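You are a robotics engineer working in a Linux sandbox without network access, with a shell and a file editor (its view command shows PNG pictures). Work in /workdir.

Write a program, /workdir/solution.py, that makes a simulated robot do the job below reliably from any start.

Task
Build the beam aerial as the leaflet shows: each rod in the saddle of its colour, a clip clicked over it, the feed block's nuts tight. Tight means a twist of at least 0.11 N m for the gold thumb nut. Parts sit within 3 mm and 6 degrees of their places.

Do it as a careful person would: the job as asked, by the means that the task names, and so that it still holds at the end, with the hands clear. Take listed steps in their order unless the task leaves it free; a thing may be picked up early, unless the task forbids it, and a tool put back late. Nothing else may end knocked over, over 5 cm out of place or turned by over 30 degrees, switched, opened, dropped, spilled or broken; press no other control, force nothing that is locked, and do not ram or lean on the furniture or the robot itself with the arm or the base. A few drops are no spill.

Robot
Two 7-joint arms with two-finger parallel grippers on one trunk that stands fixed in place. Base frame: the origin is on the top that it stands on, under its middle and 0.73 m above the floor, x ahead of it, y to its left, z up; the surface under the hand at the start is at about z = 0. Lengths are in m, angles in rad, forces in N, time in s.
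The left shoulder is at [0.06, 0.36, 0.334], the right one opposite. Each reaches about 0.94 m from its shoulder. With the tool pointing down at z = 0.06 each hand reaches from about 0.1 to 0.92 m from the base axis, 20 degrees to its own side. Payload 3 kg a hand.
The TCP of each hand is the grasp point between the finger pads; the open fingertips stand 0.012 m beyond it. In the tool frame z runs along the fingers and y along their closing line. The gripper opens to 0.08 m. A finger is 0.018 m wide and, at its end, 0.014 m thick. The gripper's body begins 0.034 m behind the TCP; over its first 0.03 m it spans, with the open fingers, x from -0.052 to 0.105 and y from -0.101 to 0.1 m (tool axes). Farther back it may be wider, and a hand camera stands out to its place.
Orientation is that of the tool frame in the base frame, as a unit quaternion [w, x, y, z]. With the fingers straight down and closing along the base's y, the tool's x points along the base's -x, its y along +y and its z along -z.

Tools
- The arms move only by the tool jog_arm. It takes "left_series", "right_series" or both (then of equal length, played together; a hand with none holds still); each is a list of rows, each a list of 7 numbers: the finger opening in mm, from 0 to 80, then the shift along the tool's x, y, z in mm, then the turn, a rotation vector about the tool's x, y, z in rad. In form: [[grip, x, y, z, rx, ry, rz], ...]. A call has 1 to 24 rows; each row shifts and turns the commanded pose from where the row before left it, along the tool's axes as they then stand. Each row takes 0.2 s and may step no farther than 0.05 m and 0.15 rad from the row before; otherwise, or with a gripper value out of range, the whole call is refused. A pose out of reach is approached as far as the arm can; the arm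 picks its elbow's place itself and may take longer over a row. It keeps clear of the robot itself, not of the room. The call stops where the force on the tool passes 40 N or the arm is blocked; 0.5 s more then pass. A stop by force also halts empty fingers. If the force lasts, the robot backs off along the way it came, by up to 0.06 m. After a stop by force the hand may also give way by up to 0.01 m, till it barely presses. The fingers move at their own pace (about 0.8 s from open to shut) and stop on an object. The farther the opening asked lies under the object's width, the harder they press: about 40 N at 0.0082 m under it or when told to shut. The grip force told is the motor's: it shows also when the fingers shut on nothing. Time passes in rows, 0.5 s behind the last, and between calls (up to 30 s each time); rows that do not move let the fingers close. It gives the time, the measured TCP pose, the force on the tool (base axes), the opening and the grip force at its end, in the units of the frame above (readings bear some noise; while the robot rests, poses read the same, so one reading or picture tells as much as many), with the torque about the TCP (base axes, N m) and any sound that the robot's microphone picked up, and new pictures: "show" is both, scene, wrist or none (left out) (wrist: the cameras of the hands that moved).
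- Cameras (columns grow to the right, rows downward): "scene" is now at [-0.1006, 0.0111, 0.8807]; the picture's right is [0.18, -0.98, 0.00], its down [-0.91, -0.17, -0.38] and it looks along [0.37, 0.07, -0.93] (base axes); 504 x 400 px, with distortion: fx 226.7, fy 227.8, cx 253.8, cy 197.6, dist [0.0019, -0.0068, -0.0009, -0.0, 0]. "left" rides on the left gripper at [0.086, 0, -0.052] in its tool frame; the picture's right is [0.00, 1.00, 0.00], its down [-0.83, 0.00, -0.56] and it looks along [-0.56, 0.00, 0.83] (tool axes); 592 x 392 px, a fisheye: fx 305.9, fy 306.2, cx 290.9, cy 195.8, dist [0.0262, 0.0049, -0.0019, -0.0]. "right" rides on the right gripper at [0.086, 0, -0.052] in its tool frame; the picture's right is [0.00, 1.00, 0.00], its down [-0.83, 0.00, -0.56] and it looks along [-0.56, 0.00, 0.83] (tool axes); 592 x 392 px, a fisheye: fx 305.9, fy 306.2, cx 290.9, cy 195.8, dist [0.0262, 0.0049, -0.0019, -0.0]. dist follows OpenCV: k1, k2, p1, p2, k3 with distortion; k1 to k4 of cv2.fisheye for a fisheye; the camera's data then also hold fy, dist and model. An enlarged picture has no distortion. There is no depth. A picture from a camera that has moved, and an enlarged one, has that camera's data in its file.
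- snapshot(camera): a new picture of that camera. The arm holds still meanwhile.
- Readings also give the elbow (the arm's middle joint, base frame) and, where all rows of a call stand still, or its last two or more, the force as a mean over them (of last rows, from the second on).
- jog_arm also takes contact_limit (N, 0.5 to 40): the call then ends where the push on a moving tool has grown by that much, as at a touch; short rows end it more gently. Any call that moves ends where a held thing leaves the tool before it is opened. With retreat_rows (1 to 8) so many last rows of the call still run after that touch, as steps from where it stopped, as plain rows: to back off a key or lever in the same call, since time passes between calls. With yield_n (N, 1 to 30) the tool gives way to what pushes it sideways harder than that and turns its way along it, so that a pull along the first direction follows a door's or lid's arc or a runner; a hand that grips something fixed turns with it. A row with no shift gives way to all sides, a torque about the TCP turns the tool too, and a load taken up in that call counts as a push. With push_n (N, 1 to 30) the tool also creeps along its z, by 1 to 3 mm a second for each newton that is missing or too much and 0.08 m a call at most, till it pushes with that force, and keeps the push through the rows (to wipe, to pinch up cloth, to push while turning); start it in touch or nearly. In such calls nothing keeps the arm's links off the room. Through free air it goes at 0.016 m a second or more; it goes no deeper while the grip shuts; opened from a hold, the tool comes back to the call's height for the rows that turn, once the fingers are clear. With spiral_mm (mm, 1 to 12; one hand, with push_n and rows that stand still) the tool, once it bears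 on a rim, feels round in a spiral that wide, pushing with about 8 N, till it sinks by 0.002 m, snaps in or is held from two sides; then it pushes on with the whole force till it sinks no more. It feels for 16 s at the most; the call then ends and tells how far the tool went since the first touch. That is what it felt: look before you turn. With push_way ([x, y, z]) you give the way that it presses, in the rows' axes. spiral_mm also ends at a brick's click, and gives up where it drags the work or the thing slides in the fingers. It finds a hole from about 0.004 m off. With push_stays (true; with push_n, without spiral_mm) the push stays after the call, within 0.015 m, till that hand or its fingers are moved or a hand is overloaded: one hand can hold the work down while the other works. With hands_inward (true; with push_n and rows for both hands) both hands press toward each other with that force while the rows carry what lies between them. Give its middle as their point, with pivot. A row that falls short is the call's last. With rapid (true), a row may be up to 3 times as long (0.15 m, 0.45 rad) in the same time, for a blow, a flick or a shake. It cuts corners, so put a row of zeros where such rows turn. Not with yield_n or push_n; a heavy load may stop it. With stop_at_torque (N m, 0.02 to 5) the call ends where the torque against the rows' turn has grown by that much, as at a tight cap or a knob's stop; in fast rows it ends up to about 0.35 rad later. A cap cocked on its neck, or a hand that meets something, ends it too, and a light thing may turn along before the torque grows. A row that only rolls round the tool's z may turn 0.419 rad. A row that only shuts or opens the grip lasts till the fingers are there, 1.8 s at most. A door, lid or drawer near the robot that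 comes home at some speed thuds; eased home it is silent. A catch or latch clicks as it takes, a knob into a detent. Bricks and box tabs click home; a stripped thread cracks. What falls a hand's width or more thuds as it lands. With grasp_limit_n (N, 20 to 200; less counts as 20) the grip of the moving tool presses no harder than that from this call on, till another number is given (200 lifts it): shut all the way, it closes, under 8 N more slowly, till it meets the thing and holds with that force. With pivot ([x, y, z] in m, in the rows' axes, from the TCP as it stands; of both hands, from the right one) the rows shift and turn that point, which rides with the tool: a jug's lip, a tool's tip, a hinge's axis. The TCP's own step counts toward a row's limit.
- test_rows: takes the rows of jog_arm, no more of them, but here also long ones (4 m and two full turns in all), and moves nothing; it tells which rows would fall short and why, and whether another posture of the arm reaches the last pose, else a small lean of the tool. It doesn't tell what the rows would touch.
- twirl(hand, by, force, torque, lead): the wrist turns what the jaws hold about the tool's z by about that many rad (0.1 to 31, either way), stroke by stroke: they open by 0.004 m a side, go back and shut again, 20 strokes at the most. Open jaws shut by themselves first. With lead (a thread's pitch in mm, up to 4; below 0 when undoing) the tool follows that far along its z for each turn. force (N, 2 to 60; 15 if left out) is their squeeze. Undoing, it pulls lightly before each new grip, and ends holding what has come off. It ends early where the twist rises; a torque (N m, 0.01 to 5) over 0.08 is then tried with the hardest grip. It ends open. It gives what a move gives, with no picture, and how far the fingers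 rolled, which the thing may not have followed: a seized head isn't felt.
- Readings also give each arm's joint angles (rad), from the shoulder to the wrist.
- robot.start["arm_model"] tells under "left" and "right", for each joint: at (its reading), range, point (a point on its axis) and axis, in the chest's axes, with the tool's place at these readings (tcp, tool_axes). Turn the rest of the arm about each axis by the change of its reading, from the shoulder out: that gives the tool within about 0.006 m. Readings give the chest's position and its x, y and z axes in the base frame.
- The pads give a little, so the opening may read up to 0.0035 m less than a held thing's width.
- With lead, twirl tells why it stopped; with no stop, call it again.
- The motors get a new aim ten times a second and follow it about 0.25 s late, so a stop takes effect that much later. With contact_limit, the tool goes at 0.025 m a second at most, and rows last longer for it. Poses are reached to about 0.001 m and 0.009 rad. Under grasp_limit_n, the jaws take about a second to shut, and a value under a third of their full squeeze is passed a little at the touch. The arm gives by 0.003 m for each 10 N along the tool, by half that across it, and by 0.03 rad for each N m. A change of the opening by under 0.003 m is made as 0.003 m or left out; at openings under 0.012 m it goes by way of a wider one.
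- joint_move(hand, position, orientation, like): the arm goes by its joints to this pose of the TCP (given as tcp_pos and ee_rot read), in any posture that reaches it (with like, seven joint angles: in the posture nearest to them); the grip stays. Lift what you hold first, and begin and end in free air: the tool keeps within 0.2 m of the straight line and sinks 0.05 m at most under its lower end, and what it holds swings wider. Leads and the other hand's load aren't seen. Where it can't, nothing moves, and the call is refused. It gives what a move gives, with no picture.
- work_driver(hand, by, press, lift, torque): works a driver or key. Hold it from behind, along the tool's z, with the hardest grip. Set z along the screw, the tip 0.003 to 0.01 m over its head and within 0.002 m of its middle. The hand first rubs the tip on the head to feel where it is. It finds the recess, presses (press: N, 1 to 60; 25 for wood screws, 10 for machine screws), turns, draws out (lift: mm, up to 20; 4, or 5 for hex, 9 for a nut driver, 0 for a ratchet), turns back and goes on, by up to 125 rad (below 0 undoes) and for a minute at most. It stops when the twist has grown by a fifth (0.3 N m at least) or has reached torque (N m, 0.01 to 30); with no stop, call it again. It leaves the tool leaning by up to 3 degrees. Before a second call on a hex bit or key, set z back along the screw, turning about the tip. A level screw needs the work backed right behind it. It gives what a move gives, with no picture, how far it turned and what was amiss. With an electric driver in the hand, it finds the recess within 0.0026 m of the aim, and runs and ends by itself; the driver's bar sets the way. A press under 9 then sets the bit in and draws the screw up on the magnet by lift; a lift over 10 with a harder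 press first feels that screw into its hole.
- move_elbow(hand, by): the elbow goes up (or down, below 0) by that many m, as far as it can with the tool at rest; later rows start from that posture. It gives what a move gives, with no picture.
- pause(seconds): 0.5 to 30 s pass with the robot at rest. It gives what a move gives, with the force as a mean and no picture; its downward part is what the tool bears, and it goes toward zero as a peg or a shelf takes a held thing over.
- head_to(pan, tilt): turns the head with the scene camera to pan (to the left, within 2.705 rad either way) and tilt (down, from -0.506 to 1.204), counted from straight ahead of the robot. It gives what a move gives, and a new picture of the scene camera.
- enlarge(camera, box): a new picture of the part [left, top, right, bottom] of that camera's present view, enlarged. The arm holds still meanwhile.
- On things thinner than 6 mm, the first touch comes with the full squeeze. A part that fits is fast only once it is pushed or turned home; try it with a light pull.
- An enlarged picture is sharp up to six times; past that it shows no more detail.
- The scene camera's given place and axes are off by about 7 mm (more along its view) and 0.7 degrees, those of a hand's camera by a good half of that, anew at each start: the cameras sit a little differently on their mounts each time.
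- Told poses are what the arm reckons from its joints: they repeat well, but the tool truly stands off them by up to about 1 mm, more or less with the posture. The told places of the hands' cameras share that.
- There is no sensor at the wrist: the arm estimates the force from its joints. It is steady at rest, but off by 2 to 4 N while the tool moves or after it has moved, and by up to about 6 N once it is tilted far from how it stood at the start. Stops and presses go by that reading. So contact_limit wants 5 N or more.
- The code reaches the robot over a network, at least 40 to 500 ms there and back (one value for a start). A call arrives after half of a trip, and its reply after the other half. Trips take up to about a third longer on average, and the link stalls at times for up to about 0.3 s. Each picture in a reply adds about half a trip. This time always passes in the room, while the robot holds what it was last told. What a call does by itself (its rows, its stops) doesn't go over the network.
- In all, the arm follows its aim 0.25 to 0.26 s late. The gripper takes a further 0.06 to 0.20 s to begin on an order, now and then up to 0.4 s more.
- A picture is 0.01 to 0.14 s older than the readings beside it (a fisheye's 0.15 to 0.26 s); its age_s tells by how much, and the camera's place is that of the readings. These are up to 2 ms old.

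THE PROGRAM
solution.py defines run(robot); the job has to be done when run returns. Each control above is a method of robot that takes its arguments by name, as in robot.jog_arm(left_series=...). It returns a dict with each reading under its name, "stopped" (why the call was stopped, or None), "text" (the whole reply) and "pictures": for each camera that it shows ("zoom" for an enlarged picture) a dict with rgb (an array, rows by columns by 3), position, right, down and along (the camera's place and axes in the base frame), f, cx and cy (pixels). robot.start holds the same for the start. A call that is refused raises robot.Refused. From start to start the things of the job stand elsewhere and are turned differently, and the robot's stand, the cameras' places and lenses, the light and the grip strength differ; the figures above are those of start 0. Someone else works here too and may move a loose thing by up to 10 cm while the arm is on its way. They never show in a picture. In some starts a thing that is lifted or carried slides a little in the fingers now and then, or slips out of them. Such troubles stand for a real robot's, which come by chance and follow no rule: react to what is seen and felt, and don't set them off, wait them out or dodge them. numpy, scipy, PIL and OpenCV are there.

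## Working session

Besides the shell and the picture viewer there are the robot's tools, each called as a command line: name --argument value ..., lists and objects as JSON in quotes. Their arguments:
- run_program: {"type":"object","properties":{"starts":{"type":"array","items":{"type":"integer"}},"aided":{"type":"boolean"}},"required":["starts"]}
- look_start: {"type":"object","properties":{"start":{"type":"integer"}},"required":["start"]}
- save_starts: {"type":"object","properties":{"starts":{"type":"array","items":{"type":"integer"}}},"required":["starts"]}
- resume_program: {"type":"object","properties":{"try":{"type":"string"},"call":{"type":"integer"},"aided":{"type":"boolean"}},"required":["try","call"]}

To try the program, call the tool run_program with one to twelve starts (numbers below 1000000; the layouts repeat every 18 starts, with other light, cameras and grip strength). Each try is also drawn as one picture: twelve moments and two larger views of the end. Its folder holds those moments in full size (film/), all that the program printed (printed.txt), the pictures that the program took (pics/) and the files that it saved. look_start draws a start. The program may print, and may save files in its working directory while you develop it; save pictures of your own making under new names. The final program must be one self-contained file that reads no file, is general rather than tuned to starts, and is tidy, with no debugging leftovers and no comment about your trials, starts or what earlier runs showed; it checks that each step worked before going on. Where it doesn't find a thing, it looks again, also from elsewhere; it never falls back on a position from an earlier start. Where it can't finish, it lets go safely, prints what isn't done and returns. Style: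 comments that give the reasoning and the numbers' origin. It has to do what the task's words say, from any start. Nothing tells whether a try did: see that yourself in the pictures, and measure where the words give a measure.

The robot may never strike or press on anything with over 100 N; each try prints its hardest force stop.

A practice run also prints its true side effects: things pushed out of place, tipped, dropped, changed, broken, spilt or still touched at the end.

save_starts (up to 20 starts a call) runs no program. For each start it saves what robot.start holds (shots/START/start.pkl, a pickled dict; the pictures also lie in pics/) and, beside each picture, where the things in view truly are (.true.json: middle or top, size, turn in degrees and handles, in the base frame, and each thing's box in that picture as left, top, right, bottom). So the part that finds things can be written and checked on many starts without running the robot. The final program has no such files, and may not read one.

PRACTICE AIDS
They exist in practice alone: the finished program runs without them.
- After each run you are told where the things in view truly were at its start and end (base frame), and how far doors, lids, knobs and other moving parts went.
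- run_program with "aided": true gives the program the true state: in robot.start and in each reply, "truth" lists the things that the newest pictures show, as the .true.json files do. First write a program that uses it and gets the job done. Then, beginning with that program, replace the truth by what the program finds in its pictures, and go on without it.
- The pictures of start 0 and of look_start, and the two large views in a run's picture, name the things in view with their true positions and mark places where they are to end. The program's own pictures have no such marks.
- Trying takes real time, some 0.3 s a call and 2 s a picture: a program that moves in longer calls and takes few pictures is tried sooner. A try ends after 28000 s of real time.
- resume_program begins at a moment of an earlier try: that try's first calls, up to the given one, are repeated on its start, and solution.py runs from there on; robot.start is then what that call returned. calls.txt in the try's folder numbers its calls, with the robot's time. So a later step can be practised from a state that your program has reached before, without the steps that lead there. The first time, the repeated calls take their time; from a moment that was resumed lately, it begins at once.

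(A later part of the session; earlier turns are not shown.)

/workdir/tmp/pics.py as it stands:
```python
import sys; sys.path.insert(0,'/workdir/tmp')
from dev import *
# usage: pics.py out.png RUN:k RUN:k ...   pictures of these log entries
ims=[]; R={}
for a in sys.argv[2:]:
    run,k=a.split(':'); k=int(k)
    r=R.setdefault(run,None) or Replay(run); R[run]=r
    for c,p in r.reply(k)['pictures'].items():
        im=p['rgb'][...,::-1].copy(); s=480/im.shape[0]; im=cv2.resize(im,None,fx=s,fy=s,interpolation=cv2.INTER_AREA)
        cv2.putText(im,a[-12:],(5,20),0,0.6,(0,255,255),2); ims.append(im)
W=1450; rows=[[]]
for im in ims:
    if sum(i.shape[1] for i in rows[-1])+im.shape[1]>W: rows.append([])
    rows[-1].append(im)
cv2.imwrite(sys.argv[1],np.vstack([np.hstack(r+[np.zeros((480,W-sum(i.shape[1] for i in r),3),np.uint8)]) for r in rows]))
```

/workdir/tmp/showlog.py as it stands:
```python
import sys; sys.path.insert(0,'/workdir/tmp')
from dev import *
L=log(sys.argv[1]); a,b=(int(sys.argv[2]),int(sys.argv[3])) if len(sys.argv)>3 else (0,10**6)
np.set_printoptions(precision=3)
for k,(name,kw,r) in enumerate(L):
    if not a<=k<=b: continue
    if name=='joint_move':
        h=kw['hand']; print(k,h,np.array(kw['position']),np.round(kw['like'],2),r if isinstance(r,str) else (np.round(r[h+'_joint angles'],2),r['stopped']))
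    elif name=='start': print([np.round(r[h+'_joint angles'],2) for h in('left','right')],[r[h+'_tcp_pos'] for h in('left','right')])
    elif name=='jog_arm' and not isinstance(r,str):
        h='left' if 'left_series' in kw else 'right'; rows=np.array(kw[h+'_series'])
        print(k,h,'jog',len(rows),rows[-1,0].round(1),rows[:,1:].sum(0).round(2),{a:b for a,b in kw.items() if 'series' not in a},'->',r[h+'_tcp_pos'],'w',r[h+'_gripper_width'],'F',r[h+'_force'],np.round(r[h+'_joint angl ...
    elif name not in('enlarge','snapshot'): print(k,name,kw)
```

```bash
cd /workdir; ls runs/040_start3017/ runs/040_start3017/film | head -40; cat src/h_room.py; cat tmp/dev.py; cat tmp/plan_test.py
```

```text
runs/040_start3017/:
calls.txt
film
film.png
log.pkl
out.txt
pics
printed.txt
solution.py

runs/040_start3017/film:
00_0s.png
01_35s.png
02_78s.png
03_124s.png
04_173s.png
05_301s.png
06_531s.png
07_748s.png
08_1025s.png
09_1265s.png
10_1467s.png
11_1602s.png


# ----------------------------------------------------------------------------------------
# What the hands and arms have to keep clear of.
# ----------------------------------------------------------------------------------------

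# One half of the hand as boxes in the tool frame: spans in x, |y| and z, in mm, measured with
# the other hand's camera. The first three are a finger, and move out by half the opening.
HAND_BOXES = np.array([
    [(-9.5, 9.5), (0, 14), (-5, 12)], [(-10, 10), (2, 20), (-14, -5)],
    [(-11, 11), (6, 26), (-34, -14)],
    [(-20, 20), (0, 103), (-80, -34)], [(-30, 30), (0, 105), (-125, -80)],  # body, with its cable
    [(-52, -20), (0, 15), (-78, -44)],  # the box on its back
    [(75, 109), (0, 13), (-80, -48)], [(20, 80), (0, 8), (-98, -67)],  # camera and bracket
    [(-45, 45), (0, 90), (-150, -108)]]) * MM  # last link
FINGER_TRAVEL = np.array([[[0], [0.5 * (k < 3)], [0]] for k in range(len(HAND_BOXES))])
HALF_HAND = [box(*spans, "black") for spans in HAND_BOXES[:4] / MM]  # what its own camera sees
TRAVEL_HEIGHT = 0.115  # the aerial is 79 mm tall, the tape measure 67 mm


def hand_outline():
    """Points on the boxes' edges, at most 18 mm apart, and the way each moves with the jaws."""
    points = []
    for (spans, travel), side in itertools.product(zip(HAND_BOXES, FINGER_TRAVEL), (-1, 1)):
        for axis in range(3):
            ticks = list(spans)
            ticks[axis] = np.linspace(*spans[axis], int(np.ptp(spans[axis]) / (18 * MM)) + 2)
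            points += [(x, side * y, z, 0, side * travel[1, 0], 0)
                       for x, y, z in itertools.product(*ticks)]
    return np.hsplit(np.unique(points, axis=0), 2)


HAND_POINTS, HAND_TRAVEL = hand_outline()


def hand_points(opening):
    return HAND_POINTS + opening * HAND_TRAVEL


def wary(points):
    """The robot keeps what stands out from the hand, the camera and the box on its back, 6 mm
    farther off its own body than the rest."""
    return points + np.sign(points) * (np.abs(points) > 0.05) * [6 * MM, 0, 0]


def hand_gap(T, opening, points):
    """How far the nearest of the points is from the hand at T."""
    if not len(points):
        return 1.0
    local = (points - T[:3, 3]) @ T[:3, :3]
    local[:, 1] = np.abs(local[:, 1])
    boxes = HAND_BOXES + opening * FINGER_TRAVEL
    out = np.maximum(np.abs(local[:, None] - boxes.mean(2)) - np.ptp(boxes, axis=2) / 2, 0)
    return np.sqrt(np.einsum("pbi,pbi->pb", out, out).min())


def raised(T, points):
    """T, lifted till these points of the tool frame are all at travel height."""
    return shift(z=max(0.0, TRAVEL_HEIGHT - carry(T, points)[:, 2].min())) @ T


def capsule_gap(points, first, second, radius):
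    along = second - first
    offsets = points[..., None, :] - first
    share = np.clip(np.einsum("...ci,ci->...c", offsets, along) / (along ** 2).sum(1), 0, 1)
    offsets = offsets - share[..., None] * along
    return (np.sqrt(np.einsum("...i,...i->...", offsets, offsets)) - radius).min(-1)


def trunk(chains):
    """The robot's fixed parts as capsules: the head's post with its foot, plate and mast, and
    under each shoulder the column with its base."""
    capsules = [((0, 0, 0), (0, 0, 0.03), 0.055), ((-0.08, 0, 0.07), (0.04, 0, 0.07), 0.028),
                ((0, 0, 0.08), (-0.16, 0, 0.85), 0.022)]
    for chain in chains:
        foot = chain.shoulder * [1, 1, 0]
        capsules += [(foot, chain.shoulder, 0.075),
                     (foot + [-0.06, 0, 0], foot + [-0.08, 0, 0.02], 0.1)]
    return [np.array(column, float) for column in zip(*capsules)]


class Part:
    def __init__(self, kind, T):
        self.kind, self.pose = kind, T
        self.seat = None
        self.held = False
        self.tries = 0  # at getting it out of the growing aerial's way


class Room:
    def __init__(self, chains):
        self.chains = chains
        self.trunk = trunk(chains.values())
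        self.boom = self.leaflet = None
        self.parts = []
        self.clutter = np.zeros((0, 3))  # points on things that don't belong to the job

    def loose(self, kind=None):
        return [part for part in self.parts
                if not (part.seat or part.held) and kind in (None, part.kind)]

    def built(self, seat):
        return next((part for part in self.parts if part.seat is seat), None)

    def things(self, *without):
        """Shapes and poses of all that is known to stand on the bench."""
        known = [(part.kind, part.pose) for part in self.parts
                 if part not in without and not part.held]
        return known + [("boom", self.boom), ("leaflet", self.leaflet)]

    def solids(self, without=None):
        return [(SHAPES[kind], T) for kind, T in self.things(without)]

    def cloud(self, *without, seats=()):
        """Their surfaces as points, with these seats filled."""
        things = self.things(*without)
        things += [(seat.kind, self.boom @ seat.pose) for seat in seats if not self.built(seat)]
        return cKDTree(np.vstack([self.clutter] + [carry(T, SKINS[kind]) for kind, T in things]))

    def leeway(self, point):
        """How far a point on the bench is from the boom's axis, the robot's body and the wall."""
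        x, y, _ = carry(inverse(self.boom), point)
        return min(np.hypot(x - np.clip(x, -0.256, 0.232), y), capsule_gap(point, *self.trunk),
                   self.wall_gap(point))

    def wall_gap(self, points):
        """The wall runs along the boom, right behind the leaflet's prop."""
        behind = self.boom[:3, 1] @ (self.leaflet - self.boom)[:3, 3] + 0.193
        return behind - (points - self.boom[:3, 3]) @ self.boom[:3, 1]

    def gap(self, points, *arms):
        """The room that points have before they come too near something big. The robot itself
        stops about 25 mm short of its own body; 8 mm cover the error of the leaflet's pose. At its
        foot the fingertips may come nearer, since they feel their way down there."""
        capsules = [np.concatenate(column) for column in zip(self.trunk, *arms)]
        gap = np.minimum(capsule_gap(points, *capsules) - 0.025, self.wall_gap(points) - 0.02)
        leaflet = LEAFLET_ROOM.gap(carry(inverse(self.leaflet), points))
        return np.minimum(gap, leaflet - 0.008 * (points[..., 2] > 0.025))
import sys,glob,pickle,json,os,time
import numpy as np, cv2
np.set_printoptions(precision=4,suppress=True,linewidth=170)
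sys.path.insert(0,'/workdir/tmp')
from sheet import sheet
def source(upto='zz'):
    return ''.join(open(f).read() for f in sorted(glob.glob(os.environ.get('SRC','/workdir/src')+'/*.py')) if os.path.basename(f)<=upto+'zzz')
def load(g,upto='zz'):
    open('/workdir/tmp/_all.py','w').write(source(upto))
    exec(compile(source(upto),'/workdir/tmp/_all.py','exec'),g)
def log(run):
    return pickle.load(open(sorted(glob.glob(f'/workdir/runs/{run}_*' if '_' not in run else f'/workdir/runs/{run}'))[0]+'/log.pkl','rb'))
def overlay(g,view,things,k=1,blockers=()):
    im=cv2.resize(view.rgb[...,::-1],None,fx=k,fy=k,interpolation=cv2.INTER_CUBIC).copy()
    for solids,T in things:
        P,n,o=g['edges_seen'](view,solids,T,blockers)
        uv=(view.project(g['carry'](T,P))+0.5)*k-0.5
        for (u,v),oo in zip(uv,o): cv2.circle(im,(int(u*16),int(v*16)),20,(255,0,255) if oo else (255,128,0),-1,cv2.LINE_AA,4)
    return im
class Replay:
    """Gives back the logged replies of a run, in order."""
    class Refused(Exception): pass
    def __init__(s,run):
        s.dir=sorted(glob.glob(f'/workdir/runs/{run}*'))[0]; s.log=pickle.load(open(s.dir+'/log.pkl','rb')); s.k=0
        nums=sorted({int(os.path.basename(f).split('_')[0]) for f in glob.glob(s.dir+'/pics/*.png')})
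        s.num=dict(zip([k for k,(n,a,r) in enumerate(s.log) if not isinstance(r,str) and r.get('pictures')],nums)); s.start=s.reply(0)
    def reply(s,k):
        r=s.log[k][2]
        if isinstance(r,str): raise s.Refused(r)
        r=dict(r)
        if r.get('pictures'):
            r['pictures']={c:dict(p,rgb=s.rgb(k,c)) for c,p in r['pictures'].items()}
        return r
    def rgb(s,k,c):
        return cv2.imread(f'{s.dir}/pics/{s.num[k]:03d}_{c}.png')[...,::-1].copy()
    def seek(s,name,after=0,**kw):
        s.k=next(k for k,(n,a,r) in enumerate(s.log) if k>after and n==name and all(a.get(x)==y for x,y in kw.items()))-1
    def __getattr__(s,name):
        def call(**kw):
            s.k+=1
            if s.k>=len(s.log): raise EOFError('end of log')
            assert s.log[s.k][0]==name,(s.k,name,s.log[s.k][0])
            return s.reply(s.k)
        return call
import sys; sys.path.insert(0,'/workdir/tmp')
from dev import *
load(globals())
LAY=pickle.load(open('/workdir/tmp/layouts.pkl','rb'))
if not any(k=='yellow' for k,T in LAY[11]['parts']): LAY[11]['parts'].append(('yellow',pose((0.156,-0.564,0.007),(0,0,1.0))))
if sum(k=='nut' for k,T in LAY[12]['parts'])<2: LAY[12]['parts'].append(('nut',pose((0.147,0,0.007))))
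class Fake:
    class Refused(Exception): pass
    def __init__(s,n): s.start=pickle.load(open(f'/workdir/shots/{n}/start.pkl','rb'))
class FakeBench:
    def __init__(s,room): s.room=room
    def ok(s,P,r):
        room=s.room; loc=carry(inverse(room.boom),P); yc=(inverse(room.boom)@room.leaflet)[0,3]
        return (room.wall_gap(P)>r)&(room.wall_gap(P)<0.83-r)&(np.abs(loc[:,0]-yc)<0.55)&(capsule_gap(P,*room.trunk)>r)&(LEAFLET_ROOM.gap(carry(inverse(room.leaflet),P))>r)&(P[:,0]>0)
    def spots(s):
        g=np.array([(x,y,0) for x in np.arange(0,0.8,0.03) for y in np.arange(-0.75,0.75,0.03)]); return g[s.ok(g,0.06)]
    def to_edge(s,P):
        room=s.room; loc=carry(inverse(room.boom),P); w=room.wall_gap(P); return np.min([w,0.86-w,0.65-np.abs(loc[:,0]+0.012)],0)
    def bears(s,P): return s.ok(P,0.03).all()
class FakeJob(Job):
    def __init__(s,n,parts=None):
        super().__init__(Fake(n)); L=LAY[n]; room=s.room
        room.boom=L['boom']; room.leaflet=L['leaflet']@shift(y=-0.095); room.parts=[Part(k,resting(k,T)) for k,T in parts or L['parts']]
        for a in s.arms: a.choose_park()
        for a in s.arms: a.joints=a.park; a.tcp=a.chain.forward(a.park)[0]
        s.sight.bench=FakeBench(room); s.out=[]; s.stats=dict(moves=0,vias=0,fail=0,travel=0)
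        s.sight.search=lambda *a: None
    def forget(s,near=None): raise RuntimeError('stuck')
    def trav(s,a,q):
        for arm,goal in((a.other,a.other.park),(a,q)):
            if np.abs(arm.joints-goal).max()>0.01:
                r=next(filter(None,(arm.route(goal,k) for k in range(3))),None)
                if not r: s.out.append('NOROUTE'); r=[goal]; s.stats['fail']+=1
                s.stats['vias']+=len(r)-1
                if arm.load:
                    P=arm.chain.forward(np.vstack([np.linspace(a,b,10) for a,b in zip([arm.joints]+r,r)]))[0][:,:3,3]; s.stats['high']=max(s.stats.get('high',0),1000*P[:,2].max()); s.stats['edge']=min(s.stats.get('edge',999),1000*s.sight.bench.to_edge(P).min()); s.stats['len']=s.stats.get('len',0)+100*norm(np.diff(P,axis=0)).sum()
                for v in r: s.stats['travel']+=1.1+1.5*np.abs(v-arm.joints).max(); arm.joints=v
                arm.tcp=arm.chain.forward(arm.joints)[0]
    def carry_out(s,m,replan,seat):
        a,part=m.arm,m.part; a.opening=m.grasp.opening; s.trav(a,m.joints)
        q=a.traced(a.joints,m.way_in[-1],m.way_in[::-1][1:]+m.way_out,0.0)
        if q is None: s.out.append('TRACE'); s.stats['fail']+=1
        else: a.joints=q
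        a.load,a.grip,a.width=part,m.grasp.grip,m.grasp.width; s.trav(a,m.next_joints); a.load=None
        t=m.grasp.tool; lean=np.arcsin(t[2,0])/DEG; roll=np.arcsin(t[2,1])/DEG; slide=norm((m.way_out[1]-m.way_out[0])[:3,3])/MM; skew=apart(part.pose,m.grasp.gripped)[1]/DEG
        tip=m.seated is None and m.rest[2,2]>part.pose[2,2]+.5
        s.out.append(f"{part.kind[:3]}{a.hand[0].upper()}{'+' if m.seated is not None else '^' if tip else '>'}{m.cost:.1f}"+(f'/l{lean:.0f}' if abs(lean)>1 and not tip else '')+(f'/r{roll:.0f}' if abs(roll)>1 else '')+(f'/k{skew:.0f}' if skew>1 else '')+(f'/s{slide:.0f}' if slide>1 else ''))
        if m.seated is not None: part.seat=seat; part.pose=s.room.boom@m.seated
        else: part.pose=m.rest; part.tries=2
        s.stats['moves']+=1
def play(n,parts=None):
    job=FakeJob(n,parts); t=time.time()
    try: job.build()
    except (Setback,RuntimeError) as e:
        seat=next(x for x in SEATS if not job.room.built(x)); job.out.append(f'FAIL {seat.name} {[p.pose[:2,3].round(3) for p in job.room.loose(seat.kind)]}')
    job.stats['cpu']=time.time()-t
    print(n,{k:round(v) for k,v in job.stats.items()},' '.join(o for o in job.out if o.isupper() or 'FAIL' in o),flush=True); return job
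if __name__=='__main__':
    for n in map(int,sys.argv[1:]): play(n)
```

```bash
cd /workdir/tmp; python pics.py /workdir/pics/a.png 040_start3017:540 040_start3017:542 040_start3017:566 040_start3017:567
```

```text
(no output)
```

View /workdir/pics/a.png

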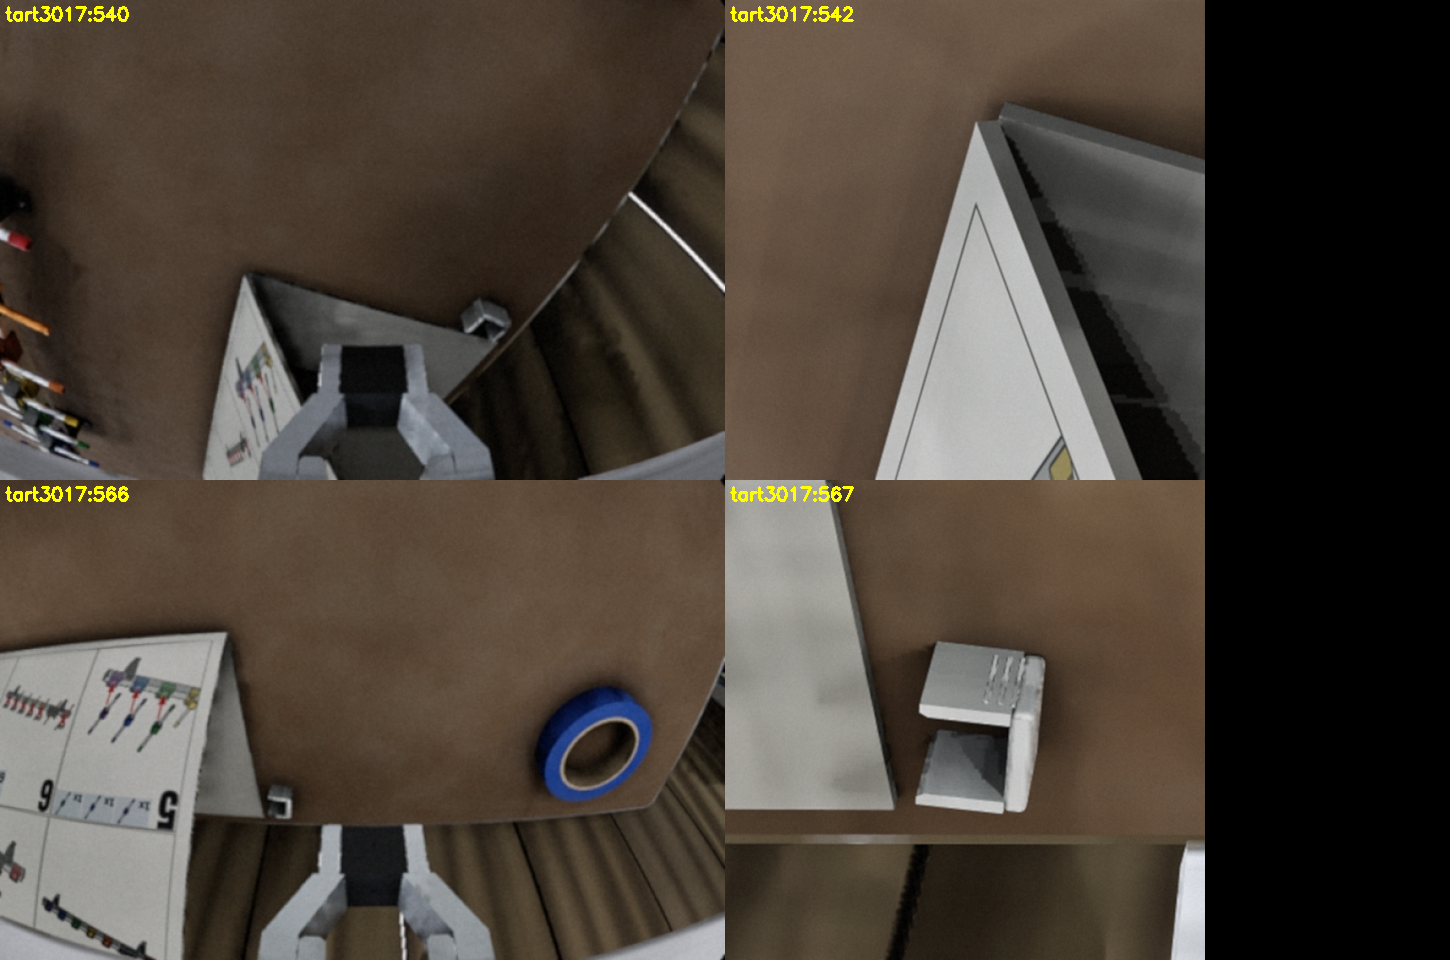

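View /workdir/runs/040_start3017/film/11_1602s.png

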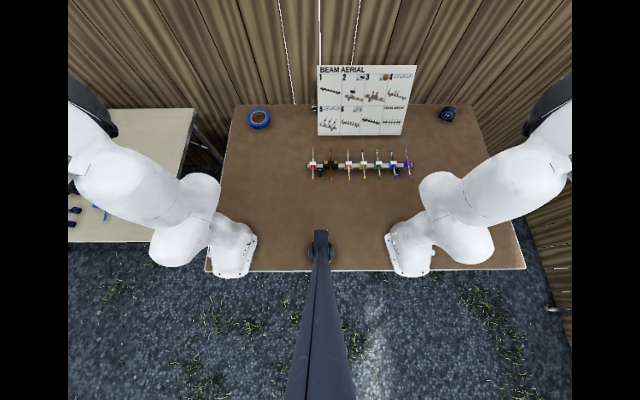

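```bash
cd /workdir; grep -v aloft runs/040_start3019/out.txt | grep -E "MOVE|BUILT|found|: |search" | grep -v " \. " | cut -c1-130 | awk -F'[][ ]' '$2>=400' | head -100
```

```text
[413 1080s] BUILT clip on the green rod
[413 1080s] MOVE clip left [0.6643 0.2962 0.008 ] 1.76 [ 0.0396 -0.1348  0.008 ] [-0.087  -0.0054 -0.9962]
[417 1093s] MOVE clip left [0.6643 0.2962 0.008 ] 1.11 [ 0.0412 -0.1354  0.008 ] [-0.087  -0.0049 -0.9962]
[429 1116s] MOVE clip left [0.6643 0.2962 0.0103] 0.29 [0.6643 0.2962 0.008 ] [-0.4992 -0.028  -0.866 ]
[431 1120s] MOVE clip left [0.6643 0.2962 0.0103] -0.1 [0.6668 0.297  0.008 ] [-0.4992 -0.0287 -0.866 ]
[443 1145s] MOVE clip left seat 0.24 [0.6643 0.2962 0.0103] [-0.  0. -1.]
[445 1148s] MOVE clip left seat -0.15 [0.6656 0.3002 0.0103] [-0.  0. -1.]
[459 1173s] BUILT clip on the blue rod
[459 1173s] MOVE clip right [0.1552 0.169  0.008 ] 0.67 [0.3037 0.3174 0.008 ] [-0.0128  0.2585 -0.9659]
[464 1190s] MOVE clip right [0.1552 0.169  0.008 ] -0.05 [0.305  0.3194 0.008 ] [-0.0126  0.2585 -0.9659]
[476 1214s] MOVE clip right [0.1552 0.169  0.008 ] -0.27 [0.1552 0.169  0.008 ] [-0. -0. -1.]
[478 1219s] MOVE clip right [0.1552 0.169  0.008 ] -0.29 [0.1572 0.1705 0.008 ] [-0. -0. -1.]
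[488 1240s] MOVE clip right [0.1552 0.169  0.008 ] -0.29 [0.1552 0.169  0.008 ] [-0. -0. -1.]
[489 1240s] MOVE clip right [0.1552 0.169  0.008 ] -0.29 [0.1559 0.1701 0.008 ] [-0. -0. -1.]
[499 1263s] MOVE clip right [0.1552 0.169  0.008 ] -0.29 [0.1552 0.169  0.008 ] [-0. -0. -1.]
[500 1263s] MOVE clip right [0.1552 0.169  0.008 ] -0.29 [0.1551 0.1698 0.008 ] [-0. -0. -1.]
[510 1286s] MOVE clip right [0.1552 0.169  0.008 ] -0.29 [0.1552 0.169  0.008 ] [-0. -0. -1.]
[511 1286s] MOVE clip right [0.1552 0.169  0.008 ] -0.28 [0.1545 0.1702 0.008 ] [-0. -0. -1.]
[521 1310s] MOVE clip right [0.1552 0.169  0.008 ] -0.28 [0.1552 0.169  0.008 ] [-0. -0. -1.]
[522 1310s] MOVE clip right [0.1552 0.169  0.008 ] -0.28 [0.1555 0.17   0.008 ] [-0. -0. -1.]
[532 1333s] MOVE clip right [0.1552 0.169  0.008 ] -0.28 [0.1552 0.169  0.008 ] [-0. -0. -1.]
[534 1337s] MOVE clip right [0.1552 0.169  0.008 ] -0.29 [0.1553 0.1702 0.008 ] [-0. -0. -1.]
[544 1358s] MOVE clip right [0.1552 0.169  0.008 ] -0.29 [0.1552 0.169  0.008 ] [-0. -0. -1.]
[545 1358s] MOVE clip right [0.1552 0.169  0.008 ] -0.29 [0.1548 0.1706 0.008 ] [-0. -0. -1.]
[555 1381s] MOVE clip right [0.1552 0.169  0.008 ] -0.29 [0.1552 0.169  0.008 ] [-0. -0. -1.]
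[556 1381s] MOVE clip right [0.1552 0.169  0.008 ] -0.29 [0.1549 0.1693 0.008 ] [-0. -0. -1.]
[566 1404s] MOVE clip right [0.1552 0.169  0.008 ] -0.29 [0.1552 0.169  0.008 ] [-0. -0. -1.]
[567 1404s] MOVE clip right [0.1552 0.169  0.008 ] -0.29 [0.1558 0.1702 0.008 ] [-0. -0. -1.]
[577 1427s] MOVE clip right [0.1552 0.169  0.008 ] -0.28 [0.1552 0.169  0.008 ] [-0. -0. -1.]
[578 1427s] MOVE clip right [0.1552 0.169  0.008 ] -0.28 [0.1549 0.17   0.008 ] [-0. -0. -1.]
[588 1450s] MOVE clip right [0.1552 0.169  0.008 ] -0.28 [0.1552 0.169  0.008 ] [-0. -0. -1.]
[589 1450s] MOVE clip right [0.1552 0.169  0.008 ] -0.28 [0.1558 0.1697 0.008 ] [-0. -0. -1.]
[599 1474s] MOVE clip right [0.1552 0.169  0.008 ] -0.28 [0.1552 0.169  0.008 ] [-0. -0. -1.]
[601 1478s] MOVE clip right [0.1552 0.169  0.008 ] -0.29 [0.1551 0.1694 0.008 ] [-0. -0. -1.]
[611 1499s] MOVE clip right [0.1552 0.169  0.008 ] -0.29 [0.1552 0.169  0.008 ] [-0. -0. -1.]
[612 1499s] MOVE clip right [0.1552 0.169  0.008 ] -0.29 [0.1549 0.1699 0.008 ] [-0. -0. -1.]
[622 1523s] MOVE clip right [0.1552 0.169  0.008 ] -0.29 [0.1552 0.169  0.008 ] [-0. -0. -1.]
[623 1523s] MOVE clip right [0.1976 0.2114 0.008 ] -0.29 [0.1559 0.1701 0.008 ] [-0. -0. -1.]
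[635 1551s] MOVE clip right [0.1552 0.169  0.008 ] -0.3 [0.1976 0.2114 0.008 ] [-0.  0. -1.]
[636 1551s] MOVE clip right [0.1552 0.169  0.008 ] -0.3 [0.198  0.2125 0.008 ] [-0.  0. -1.]
[648 1578s] MOVE clip right [0.1552 0.169  0.008 ] -0.29 [0.1552 0.169  0.008 ] [-0. -0. -1.]
[649 1578s] MOVE clip right [0.1552 0.169  0.008 ] -0.29 [0.1565 0.1705 0.008 ] [-0. -0. -1.]
[659 1602s] MOVE clip right [0.1552 0.169  0.008 ] -0.29 [0.1552 0.169  0.008 ] [-0. -0. -1.]
[660 1602s] MOVE clip right [0.1552 0.169  0.008 ] -0.29 [0.155  0.1701 0.008 ] [-0. -0. -1.]
[670 1625s] MOVE clip right [0.1552 0.169  0.008 ] -0.29 [0.1552 0.169  0.008 ] [-0. -0. -1.]
[671 1625s] MOVE clip right [0.1552 0.169  0.008 ] -0.29 [0.1557 0.17   0.008 ] [-0. -0. -1.]
[681 1649s] MOVE clip right [0.1552 0.169  0.008 ] -0.28 [0.1552 0.169  0.008 ] [-0. -0. -1.]
[682 1649s] MOVE clip right [0.1552 0.169  0.008 ] -0.28 [0.1549 0.1696 0.008 ] [-0. -0. -1.]
[692 1672s] MOVE clip right [0.1552 0.169  0.008 ] -0.28 [0.1552 0.169  0.008 ] [-0. -0. -1.]
[694 1677s] MOVE clip right [0.1552 0.169  0.008 ] -0.29 [0.1555 0.1706 0.008 ] [-0. -0. -1.]
[704 1697s] MOVE clip right [0.1552 0.169  0.008 ] -0.29 [0.1552 0.169  0.008 ] [-0. -0. -1.]
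[705 1697s] MOVE clip right [0.1552 0.169  0.008 ] -0.29 [0.1556 0.1698 0.008 ] [-0. -0. -1.]
[715 1720s] MOVE clip right [0.1552 0.169  0.008 ] -0.29 [0.1552 0.169  0.008 ] [-0. -0. -1.]
[716 1720s] MOVE clip right [0.1552 0.169  0.008 ] -0.29 [0.1552 0.1697 0.008 ] [-0. -0. -1.]
[726 1744s] MOVE clip right [0.1552 0.169  0.008 ] -0.29 [0.1552 0.169  0.008 ] [-0. -0. -1.]
[727 1744s] MOVE clip right [0.1552 0.169  0.008 ] -0.29 [0.1556 0.1698 0.008 ] [-0. -0. -1.]
[737 1768s] MOVE clip right [0.1552 0.169  0.008 ] -0.28 [0.1552 0.169  0.008 ] [-0. -0. -1.]
[738 1768s] MOVE clip right [0.1552 0.169  0.008 ] -0.28 [0.155  0.1694 0.008 ] [-0. -0. -1.]
[748 1792s] MOVE clip right [0.1552 0.169  0.008 ] -0.28 [0.1552 0.169  0.008 ] [-0. -0. -1.]
[749 1792s] MOVE clip right [0.1552 0.169  0.008 ] -0.28 [0.156  0.1698 0.008 ] [-0. -0. -1.]
[759 1815s] MOVE clip right [0.1552 0.169  0.008 ] -0.28 [0.1552 0.169  0.008 ] [-0. -0. -1.]
[761 1819s] MOVE clip right [0.1976 0.2114 0.008 ] -0.29 [0.1546 0.17   0.008 ] [-0. -0. -1.]
[773 1844s] MOVE clip right [0.1552 0.169  0.008 ] -0.3 [0.1976 0.2114 0.008 ] [-0.  0. -1.]
[774 1844s] MOVE clip right [0.1552 0.169  0.008 ] -0.3 [0.1984 0.2129 0.008 ] [-0.  0. -1.]
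[786 1872s] MOVE clip right [0.1976 0.2114 0.008 ] -0.29 [0.1552 0.169  0.008 ] [-0. -0. -1.]
[787 1872s] MOVE clip right [0.1976 0.2114 0.008 ] -0.29 [0.1561 0.1703 0.008 ] [-0. -0. -1.]
[799 1898s] MOVE clip right [0.1552 0.169  0.008 ] -0.3 [0.1976 0.2114 0.008 ] [-0.  0. -1.]
[800 1898s] MOVE clip right [0.1552 0.169  0.008 ] -0.3 [0.1977 0.2134 0.008 ] [-0.  0. -1.]
[812 1925s] MOVE clip right [0.1976 0.2114 0.008 ] -0.3 [0.1552 0.169  0.008 ] [-0. -0. -1.]
[813 1925s] MOVE clip right [0.1976 0.2114 0.008 ] -0.3 [0.1562 0.17   0.008 ] [-0. -0. -1.]
[825 1953s] MOVE clip right [0.1552 0.169  0.008 ] -0.3 [0.1976 0.2114 0.008 ] [-0.  0. -1.]
[826 1953s] MOVE clip right [0.1552 0.169  0.008 ] -0.3 [0.1981 0.2125 0.008 ] [-0.  0. -1.]
[838 1980s] MOVE clip right [0.1976 0.2114 0.008 ] -0.29 [0.1552 0.169  0.008 ] [-0. -0. -1.]
[839 1980s] MOVE clip right [0.1976 0.2114 0.008 ] -0.29 [0.1562 0.17   0.008 ] [-0. -0. -1.]
[851 2007s] MOVE clip right [0.1552 0.169  0.008 ] -0.3 [0.1976 0.2114 0.008 ] [-0.  0. -1.]
[852 2007s] MOVE clip right [0.1552 0.169  0.008 ] -0.3 [0.1982 0.2135 0.008 ] [-0.  0. -1.]
[864 2034s] MOVE clip right [0.1976 0.2114 0.008 ] -0.29 [0.1552 0.169  0.008 ] [-0. -0. -1.]
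[865 2034s] MOVE clip right [0.1976 0.2114 0.008 ] -0.29 [0.1574 0.1705 0.008 ] [-0. -0. -1.]
[877 2062s] MOVE clip right [0.1552 0.169  0.008 ] -0.3 [0.1976 0.2114 0.008 ] [-0.  0. -1.]
[878 2062s] MOVE clip left [0.5158 0.4447 0.0103] 2.88 [0.1981 0.214  0.008 ] [-0.0039  0.5    -0.866 ]
[882 2076s]    REFUSED joint_move it found no way there; nothing moved
[884 2078s]    REFUSED joint_move it found no way there; nothing moved
[886 2080s]    REFUSED joint_move it found no way there; nothing moved
[888 2081s]    REFUSED joint_move it found no way there; nothing moved
[890 2083s]    REFUSED joint_move it found no way there; nothing moved
[891 2083s]    REFUSED joint_move it found no way there; nothing moved
[896 2095s]    REFUSED joint_move it found no way there; nothing moved
[898 2098s]    REFUSED joint_move it found no way there; nothing moved
[900 2100s]    REFUSED joint_move it found no way there; nothing moved
[902 2101s]    REFUSED joint_move it found no way there; nothing moved
[904 2102s]    REFUSED joint_move it found no way there; nothing moved
[905 2102s]    REFUSED joint_move it found no way there; nothing moved
[905 2102s] clip on the purple rod: no way for the left arm
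[905 2102s] MOVE clip left [0.5158 0.4447 0.0103] 1.91 [0.1981 0.214  0.008 ] [-0.0039  0.5    -0.866 ]
[906 2102s]    REFUSED joint_move it found no way there; nothing moved
[907 2102s]    REFUSED joint_move it found no way there; nothing moved
[908 2102s]    REFUSED joint_move it found no way there; nothing moved
[910 2108s]    REFUSED joint_move it found no way there; nothing moved
[912 2109s]    REFUSED joint_move it found no way there; nothing moved
[913 2109s]    REFUSED joint_move it found no way there; nothing moved
```

```bash
cd /workdir; grep -v aloft runs/040_start3019/out.txt | grep -E "MOVE|BUILT|found|: |examine" | grep -v " \. " | grep -v REFUSED| cut -c1-150 | awk -F'[][ ]' '$2>=905 || ($2>=459 && $2<=480)' | head -70; grep -n "examine" -A32 src/k_sight.py | sed -n 1,60p
```

```text
[459 1173s] BUILT clip on the blue rod
[459 1173s] MOVE clip right [0.1552 0.169  0.008 ] 0.67 [0.3037 0.3174 0.008 ] [-0.0128  0.2585 -0.9659]
[464 1190s] examine clip right 0.75 (array([1.3241, 1.9155, 0.    ]), array([0., 1., 0.])) 0.9
[464 1190s] MOVE clip right [0.1552 0.169  0.008 ] -0.05 [0.305  0.3194 0.008 ] [-0.0126  0.2585 -0.9659]
[476 1214s] MOVE clip right [0.1552 0.169  0.008 ] -0.27 [0.1552 0.169  0.008 ] [-0. -0. -1.]
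[478 1219s] examine clip right 0.78 (array([2.0566, 1.4846, 0.    ]), array([0., 1., 0.])) 0.88
[478 1219s] MOVE clip right [0.1552 0.169  0.008 ] -0.29 [0.1572 0.1705 0.008 ] [-0. -0. -1.]
[905 2102s] clip on the purple rod: no way for the left arm
[905 2102s] MOVE clip left [0.5158 0.4447 0.0103] 1.91 [0.1981 0.214  0.008 ] [-0.0039  0.5    -0.866 ]
[927 2128s] clip on the purple rod: no way for the left arm
[927 2128s] MOVE clip right [0.1552 0.169  0.008 ] 0.55 [0.1981 0.214  0.008 ] [-0.  0. -1.]
[933 2143s] examine clip right 0.81 (array([-0.1297, -0.4276,  0.    ]), array([0., 1., 0.])) 0.9
[933 2143s] MOVE clip right [0.1552 0.169  0.008 ] -0.3 [0.198  0.2136 0.008 ] [-0.  0. -1.]
[945 2167s] MOVE clip right [0.1976 0.2114 0.008 ] -0.3 [0.1552 0.169  0.008 ] [-0. -0. -1.]
[946 2167s] examine clip right 0.86 (array([1.4027, 1.8114, 0.    ]), array([0., 1., 0.])) 0.88
[946 2167s] MOVE clip right [0.1976 0.2114 0.008 ] -0.3 [0.1566 0.1708 0.008 ] [-0. -0. -1.]
[958 2194s] MOVE clip right [0.1552 0.169  0.008 ] -0.3 [0.1976 0.2114 0.008 ] [-0.  0. -1.]
[959 2194s] examine clip right 0.72 (array([0.2497, 1.9084, 0.    ]), array([0., 1., 0.])) 0.9
[959 2194s] MOVE clip right [0.1552 0.169  0.008 ] -0.3 [0.1979 0.2133 0.008 ] [-0.  0. -1.]
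[971 2221s] MOVE clip right [0.1976 0.2114 0.008 ] -0.29 [0.1552 0.169  0.008 ] [-0. -0. -1.]
[972 2221s] examine clip right 0.75 (array([2.1172, 1.2543, 0.    ]), array([0., 1., 0.])) 0.88
[972 2221s] MOVE clip right [0.1976 0.2114 0.008 ] -0.29 [0.1573 0.1702 0.008 ] [-0. -0. -1.]
[984 2248s] MOVE clip right [0.1552 0.169  0.008 ] -0.3 [0.1976 0.2114 0.008 ] [-0.  0. -1.]
[985 2248s] examine clip right 0.75 (array([0.7988, 1.5636, 0.    ]), array([0., 1., 0.])) 0.9
[985 2248s] MOVE clip right [0.1552 0.169  0.008 ] -0.3 [0.1984 0.213  0.008 ] [-0.  0. -1.]
[997 2274s] MOVE clip right [0.1976 0.2114 0.008 ] -0.29 [0.1552 0.169  0.008 ] [-0. -0. -1.]
[998 2274s] examine clip right 0.81 (array([1.651 , 1.5056, 0.    ]), array([0., 1., 0.])) 0.9
[998 2274s] MOVE clip right [0.1976 0.2114 0.008 ] -0.29 [0.1568 0.1705 0.008 ] [-0. -0. -1.]
[1010 2302s] MOVE clip right [0.1552 0.169  0.008 ] -0.3 [0.1976 0.2114 0.008 ] [-0.  0. -1.]
[1011 2302s] examine clip right 0.68 (array([0.3397, 1.9618, 0.    ]), array([0., 1., 0.])) 0.89
[1011 2302s] MOVE clip right [0.1552 0.169  0.008 ] -0.3 [0.1979 0.2134 0.008 ] [-0.  0. -1.]
[1023 2329s] MOVE clip right [0.1976 0.2114 0.008 ] -0.3 [0.1552 0.169  0.008 ] [-0. -0. -1.]
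[1024 2329s] examine clip right 0.82 (array([0.9466, 1.5127, 0.    ]), array([0., 1., 0.])) 0.9
[1024 2329s] MOVE clip right [0.1976 0.2114 0.008 ] -0.3 [0.1561 0.1705 0.008 ] [-0. -0. -1.]
[1036 2356s] MOVE clip right [0.1552 0.169  0.008 ] -0.3 [0.1976 0.2114 0.008 ] [-0.  0. -1.]
[1037 2356s] examine clip right 0.79 (array([0.0578, 1.8871, 0.    ]), array([0., 1., 0.])) 0.89
[1037 2356s] MOVE clip right [0.1552 0.169  0.008 ] -0.3 [0.1977 0.2133 0.008 ] [-0.  0. -1.]
[1049 2384s] MOVE clip right [0.1976 0.2114 0.008 ] -0.3 [0.1552 0.169  0.008 ] [-0. -0. -1.]
[1050 2384s] examine clip right 0.8 (array([1.7542, 1.4922, 0.    ]), array([0., 1., 0.])) 0.89
[1050 2384s] MOVE clip right [0.1552 0.169  0.008 ] -0.3 [0.1569 0.1705 0.008 ] [-0. -0. -1.]
[1060 2407s] MOVE clip right [0.1552 0.169  0.008 ] -0.3 [0.1552 0.169  0.008 ] [-0. -0. -1.]
[1061 2407s] examine clip right 0.71 (array([0.4527, 0.7931, 0.    ]), array([0., 1., 0.])) 0.9
[1061 2407s] MOVE clip right [0.1552 0.169  0.008 ] -0.3 [0.1556 0.1698 0.008 ] [-0. -0. -1.]
[1071 2431s] MOVE clip right [0.1552 0.169  0.008 ] -0.3 [0.1552 0.169  0.008 ] [-0. -0. -1.]
[1072 2431s] examine clip right 0.78 (array([0.7478, 1.1489, 0.    ]), array([0., 1., 0.])) 0.91
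[1072 2431s] MOVE clip right [0.1127 0.1266 0.008 ] -0.3 [0.1559 0.1701 0.008 ] [-0.  0. -1.]
[1084 2458s] MOVE clip right [0.1127 0.1266 0.008 ] 0.07 [0.1127 0.1266 0.008 ] [-0. -0. -1.]
[1085 2458s] examine clip right 0.75 (array([0.3637, 0.8722, 0.    ]), array([0., 1., 0.])) 0.85
[1085 2458s] MOVE clip right [0.1127 0.1266 0.008 ] 0.07 [0.1131 0.1274 0.008 ] [-0. -0. -1.]
[1095 2482s] MOVE clip right [0.1127 0.1266 0.008 ] 0.07 [0.1127 0.1266 0.008 ] [-0. -0. -1.]
[1096 2482s] examine clip right 0.73 (array([-0.1198,  1.0878,  0.    ]), array([0., 1., 0.])) 0.86
[1096 2482s] MOVE clip right [0.1339 0.1478 0.008 ] 0.07 [0.1126 0.1277 0.008 ] [-0. -0. -1.]
[1107 2507s] MOVE clip right [0.1339 0.1478 0.008 ] -0.15 [0.1339 0.1478 0.008 ] [-0.  0. -1.]
[1108 2507s] examine clip right 0.75 (array([0.2503, 1.2058, 0.    ]), array([0., 1., 0.])) 0.87
[1108 2507s] MOVE clip right [0.1339 0.1478 0.008 ] -0.16 [0.1342 0.149  0.008 ] [-0.  0. -1.]
[1118 2529s] MOVE clip right [0.1339 0.1478 0.008 ] -0.15 [0.1339 0.1478 0.008 ] [-0.  0. -1.]
[1119 2529s] examine clip right 0.84 (array([0.1539, 1.5032, 0.    ]), array([0., 1., 0.])) 0.88
[1119 2529s] MOVE clip right [0.1339 0.1478 0.008 ] -0.15 [0.1341 0.1493 0.008 ] [-0.  0. -1.]
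[1129 2552s] MOVE clip right [0.1339 0.1478 0.008 ] -0.15 [0.1339 0.1478 0.008 ] [-0.  0. -1.]
[1130 2552s] examine clip right 0.72 (array([0.4635, 1.1407, 0.    ]), array([0., 1., 0.])) 0.88
[1130 2552s] MOVE clip right [0.1339 0.1478 0.008 ] -0.16 [0.1344 0.1489 0.008 ] [-0.  0. -1.]
[1140 2574s] MOVE clip right [0.1339 0.1478 0.008 ] -0.15 [0.1339 0.1478 0.008 ] [-0.  0. -1.]
[1141 2574s] examine clip right 0.72 (array([-0.0397,  1.0946,  0.    ]), array([0., 1., 0.])) 0.88
[1141 2574s] MOVE clip right [0.2188 0.2326 0.008 ] -0.15 [0.1339 0.1489 0.008 ] [-0.  0. -1.]
[1153 2600s] MOVE clip left [0.5158 0.4447 0.0103] 3.84 [0.2188 0.2326 0.008 ] [-0.2302  0.4439 -0.866 ]
[1158 2613s] examine clip left 0.66 (array([2.1007, 0.995 , 0.    ]), array([0., 1., 0.])) 0.85
[1158 2613s] MOVE clip left [0.5158 0.4447 0.0103] 1.4 [0.2209 0.2336 0.008 ] [-0.2324  0.4427 -0.866 ]
[1173 2646s] MOVE clip left seat 0.33 [0.5158 0.4447 0.0103] [ 0. -0. -1.]
[1175 2650s] examine clip left 0.77 (array([-2.5977,  2.9801,  0.    ]), array([0., 0., 1.])) 0.84
[1175 2650s] MOVE clip left seat -0.16 [0.5132 0.4477 0.0103] [ 0. -0. -1.]
418:    def examine(self, arm, part):
419-        """Measures a loose part from close by. One that isn't there is struck off the list."""
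420-        kind, expected = part.kind, part.pose
421-        survey = self.close_up(arm, kind, expected, part)
422-        if aloft(expected):  # About 0.7 of its outline is borne out if it is there.
423-            T, share = refit(survey.view, kind, expected, survey.blockers)
424-            worth = share - 0.25
425-        else:
426-            # Of a part that is mostly hidden only the edges can tell. On the bench, over 0.75 of
427-            # its outline is borne out if it is there, and up to 0.6 by chance.
428-            T, share = fit(survey.view, SHAPES[kind], expected, level_spread(4 * MM, 8 * DEG),
429-                           blockers=survey.blockers)
430-            finds = (1.5 * (share - 0.47), T), identify(survey, kind, expected[:3, 3], 0.014, expected)
431-            worth, T = max(finds, key=lambda found: found[0])
432:        print("examine", part.kind, arm.hand, round(worth, 2), T is not None and ((T - part.pose)[:3, 3] / MM, T[2, :3]), round(share, 2))
433-        if worth < 0.8 * SURE:
434-            self.strike_off(part)
435-            raise Setback(f"the {kind} part isn't where it was seen")
436-        part.pose = T
437-
438-    def check_rods(self):
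439-        """A last look from the head. A knock to the aerial would show at its long rods, and one that
440-        isn't within the 3 mm and 6 degrees allowed no longer counts as built."""
441-        room = self.room
442-        self.turn_head(0, 1.2)
443-        view = self.mosaic()
444-        boom = fit(view, SHAPES["boom"], room.boom, level_spread(4 * MM, DEG), blockers=room.solids()[:-2])[0]
445-        for rod in [part for part in room.parts if part.seat and part.kind in COLOURS]:
446-            should = boom @ rod.seat.pose
447-            T, share = fit(view, SHAPES[rod.kind], should, level_spread(4 * MM, 12 * DEG),
448-                           blockers=room.solids(rod))
449-            distance, angle = apart(T, should)
450-            print("final", rod.kind, round(share, 2), (inverse(should) @ T)[:2, 3] / MM, round(angle / DEG, 1))
451-            if share < 0.4 or distance > 3 * MM or angle > 6 * DEG:
452-                rod.seat = None
453-
454-    def strike_off(self, part):
455-        self.room.parts.remove(part)
456-        self.phantoms.append((part.kind, part.pose[:3, 3]))
```

```bash
cd /workdir/tmp; python showlog.py 040_start3017 533 539 | cut -c1-260; python pics.py /workdir/pics/a.png 040_start3017:537 040_start3017:539
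```

```text
533 right jog 3 37.0 [-0. -0. 25.  0.  0.  0.] {'contact_limit': 8} -> [0.4621, 0.1831, 0.0219] w 0.0366 F [-0.3, -1.2, 1.9] [0.86 0.93 0.05 1.44 0.12 0.97 0.56] 
534 right jog 1 0.0 [0. 0. 0. 0. 0. 0.] {} -> [0.4623, 0.1831, 0.0229] w 0.0266 F [-0.7, -0.5, 2.8] [0.86 0.92 0.05 1.44 0.12 0.97 0.56] 
535 right jog 6 0.0 [  27.82    0.   -111.58    0.      0.      0.  ] {} -> [0.4621, 0.1822, 0.1369] w 0.0266 F [-0.2, -1.7, -1.5] [0.85 0.72 0.06 1.48 0.11 1.13 0.58] 
536 right [ 0.381 -0.391  0.137] [-0.1  -0.15  0.01  2.8  -0.03  0.73 -0.07] (array([0.64, 0.52, 0.03, 1.78, 0.09, 1.04, 0.43]), 'stopped (right hand): the held thing left the tool; the commanded pose is now the measured one')
538 right [0.63  0.096 0.127] [ 0.78  0.81 -0.14  1.4   0.13  0.94  1.81] (array([ 0.8 ,  0.81, -0.17,  1.4 ,  0.15,  0.95,  1.8 ]), None)
```

View /workdir/pics/a.png

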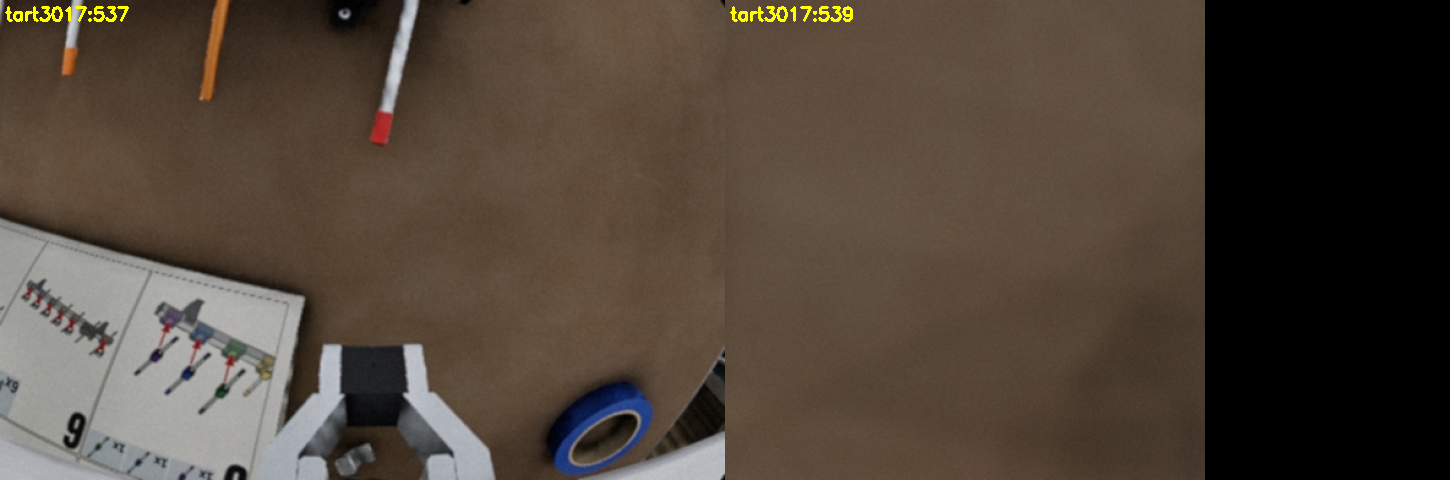

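```bash
cd /workdir; cp -r src tmp/src_040; cat tmp/ed.py; sed -n 1,87p src/a_head.py; grep -n "^def aloft" -A6 src/*.py
```

```text
def edit(p,*pairs):
    p='/workdir/src/'+p if '/' not in p else p
    s=open(p).read()
    for a,b in pairs:
        assert s.count(a)==1,(p,a,s.count(a))
        s=s.replace(a,b)
    open(p,'w').write(s)
def span(p,first,last,text):
    """Replaces from first up to (not including) last."""
    p='/workdir/src/'+p; s=open(p).read(); assert s.count(first)==1,(first,s.count(first))
    a=s.index(first); b=len(s) if last is None else s.index(last,a+1)
    open(p,'w').write(s[:a]+text+s[b:])
"""Builds the beam aerial in the leaflet's order: feed block, nuts, rods, clips.

The boom, whose shape is known, calibrates all three cameras. The parts are found by their colours
and edges. One arm works at a time while the other is parked. Each part is measured from close by
before it is taken, and again in the fingers over its seat; it is lowered by touch and checked in a
last picture. Whatever goes wrong raises a Setback, and the step is planned anew from what is seen.
"""

import collections
import heapq
import itertools

import cv2
import numpy as np
from scipy import ndimage
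from scipy.optimize import least_squares
from scipy.spatial import ConvexHull, cKDTree
from scipy.spatial.transform import Rotation

MM = 1e-3
DEG = np.pi / 180
HANDS = ("left", "right")
UP = np.array([0.0, 0.0, 1.0])


# ----------------------------------------------------------------------------------------
# Poses are 4 x 4 matrices in the base frame.
# ----------------------------------------------------------------------------------------

def pose(at=(0, 0, 0), turn=(0, 0, 0)):
    """A pose from a place and a rotation vector or matrix."""
    T = np.eye(4)
    T[:3, :3] = turn if np.shape(turn) == (3, 3) else cv2.Rodrigues(np.array(turn, float))[0]
    T[:3, 3] = at
    return T


def shift(x=0.0, y=0.0, z=0.0):
    return pose((x, y, z))


def turn(x=0.0, y=0.0, z=0.0):
    return pose(turn=(x, y, z))


def downward(at, yaw):
    """The tool pointing down with its fingers closing along that bearing."""
    return pose(at, (0, 0, yaw - np.pi / 2)) @ turn(y=np.pi)


def about(point, spin):
    """The turn by a rotation vector about a point."""
    return pose(point, spin) @ pose(-point)


def bearing(v):
    return np.arctan2(v[1], v[0])


def inverse(T):
    return pose(-T[:3, :3].T @ T[:3, 3], T[:3, :3].T)


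def carry(T, points):
    return np.asarray(points) @ T[:3, :3].T + T[:3, 3]


def rotvec(T):
    return Rotation.from_matrix(T[..., :3, :3]).as_rotvec()


def norm(v):
    return np.linalg.norm(v, axis=-1)


def unit(v):
    return v / np.maximum(norm(v), 1e-12)[..., None]


def apart(A, B):
    """The distance and the angle between two poses."""
    return norm(A[:3, 3] - B[:3, 3]), norm(rotvec(inverse(A) @ B))


def ramp(x, zero, one):
    return np.clip((x - zero) / (one - zero), 0, 1)

src/b_shapes.py:170:def aloft(T):
src/b_shapes.py-171-    """Whether a part lies on the aerial. On the bench, none has its middle over 14 mm up."""
src/b_shapes.py-172-    return T[2, 3] > 0.016
src/b_shapes.py-173-
src/b_shapes.py-174-
src/b_shapes.py-175-def lengthwise(middle, axis):
src/b_shapes.py-176-    """The pose of a rod or the block that lies along the axis and isn't rolled about it."""
```

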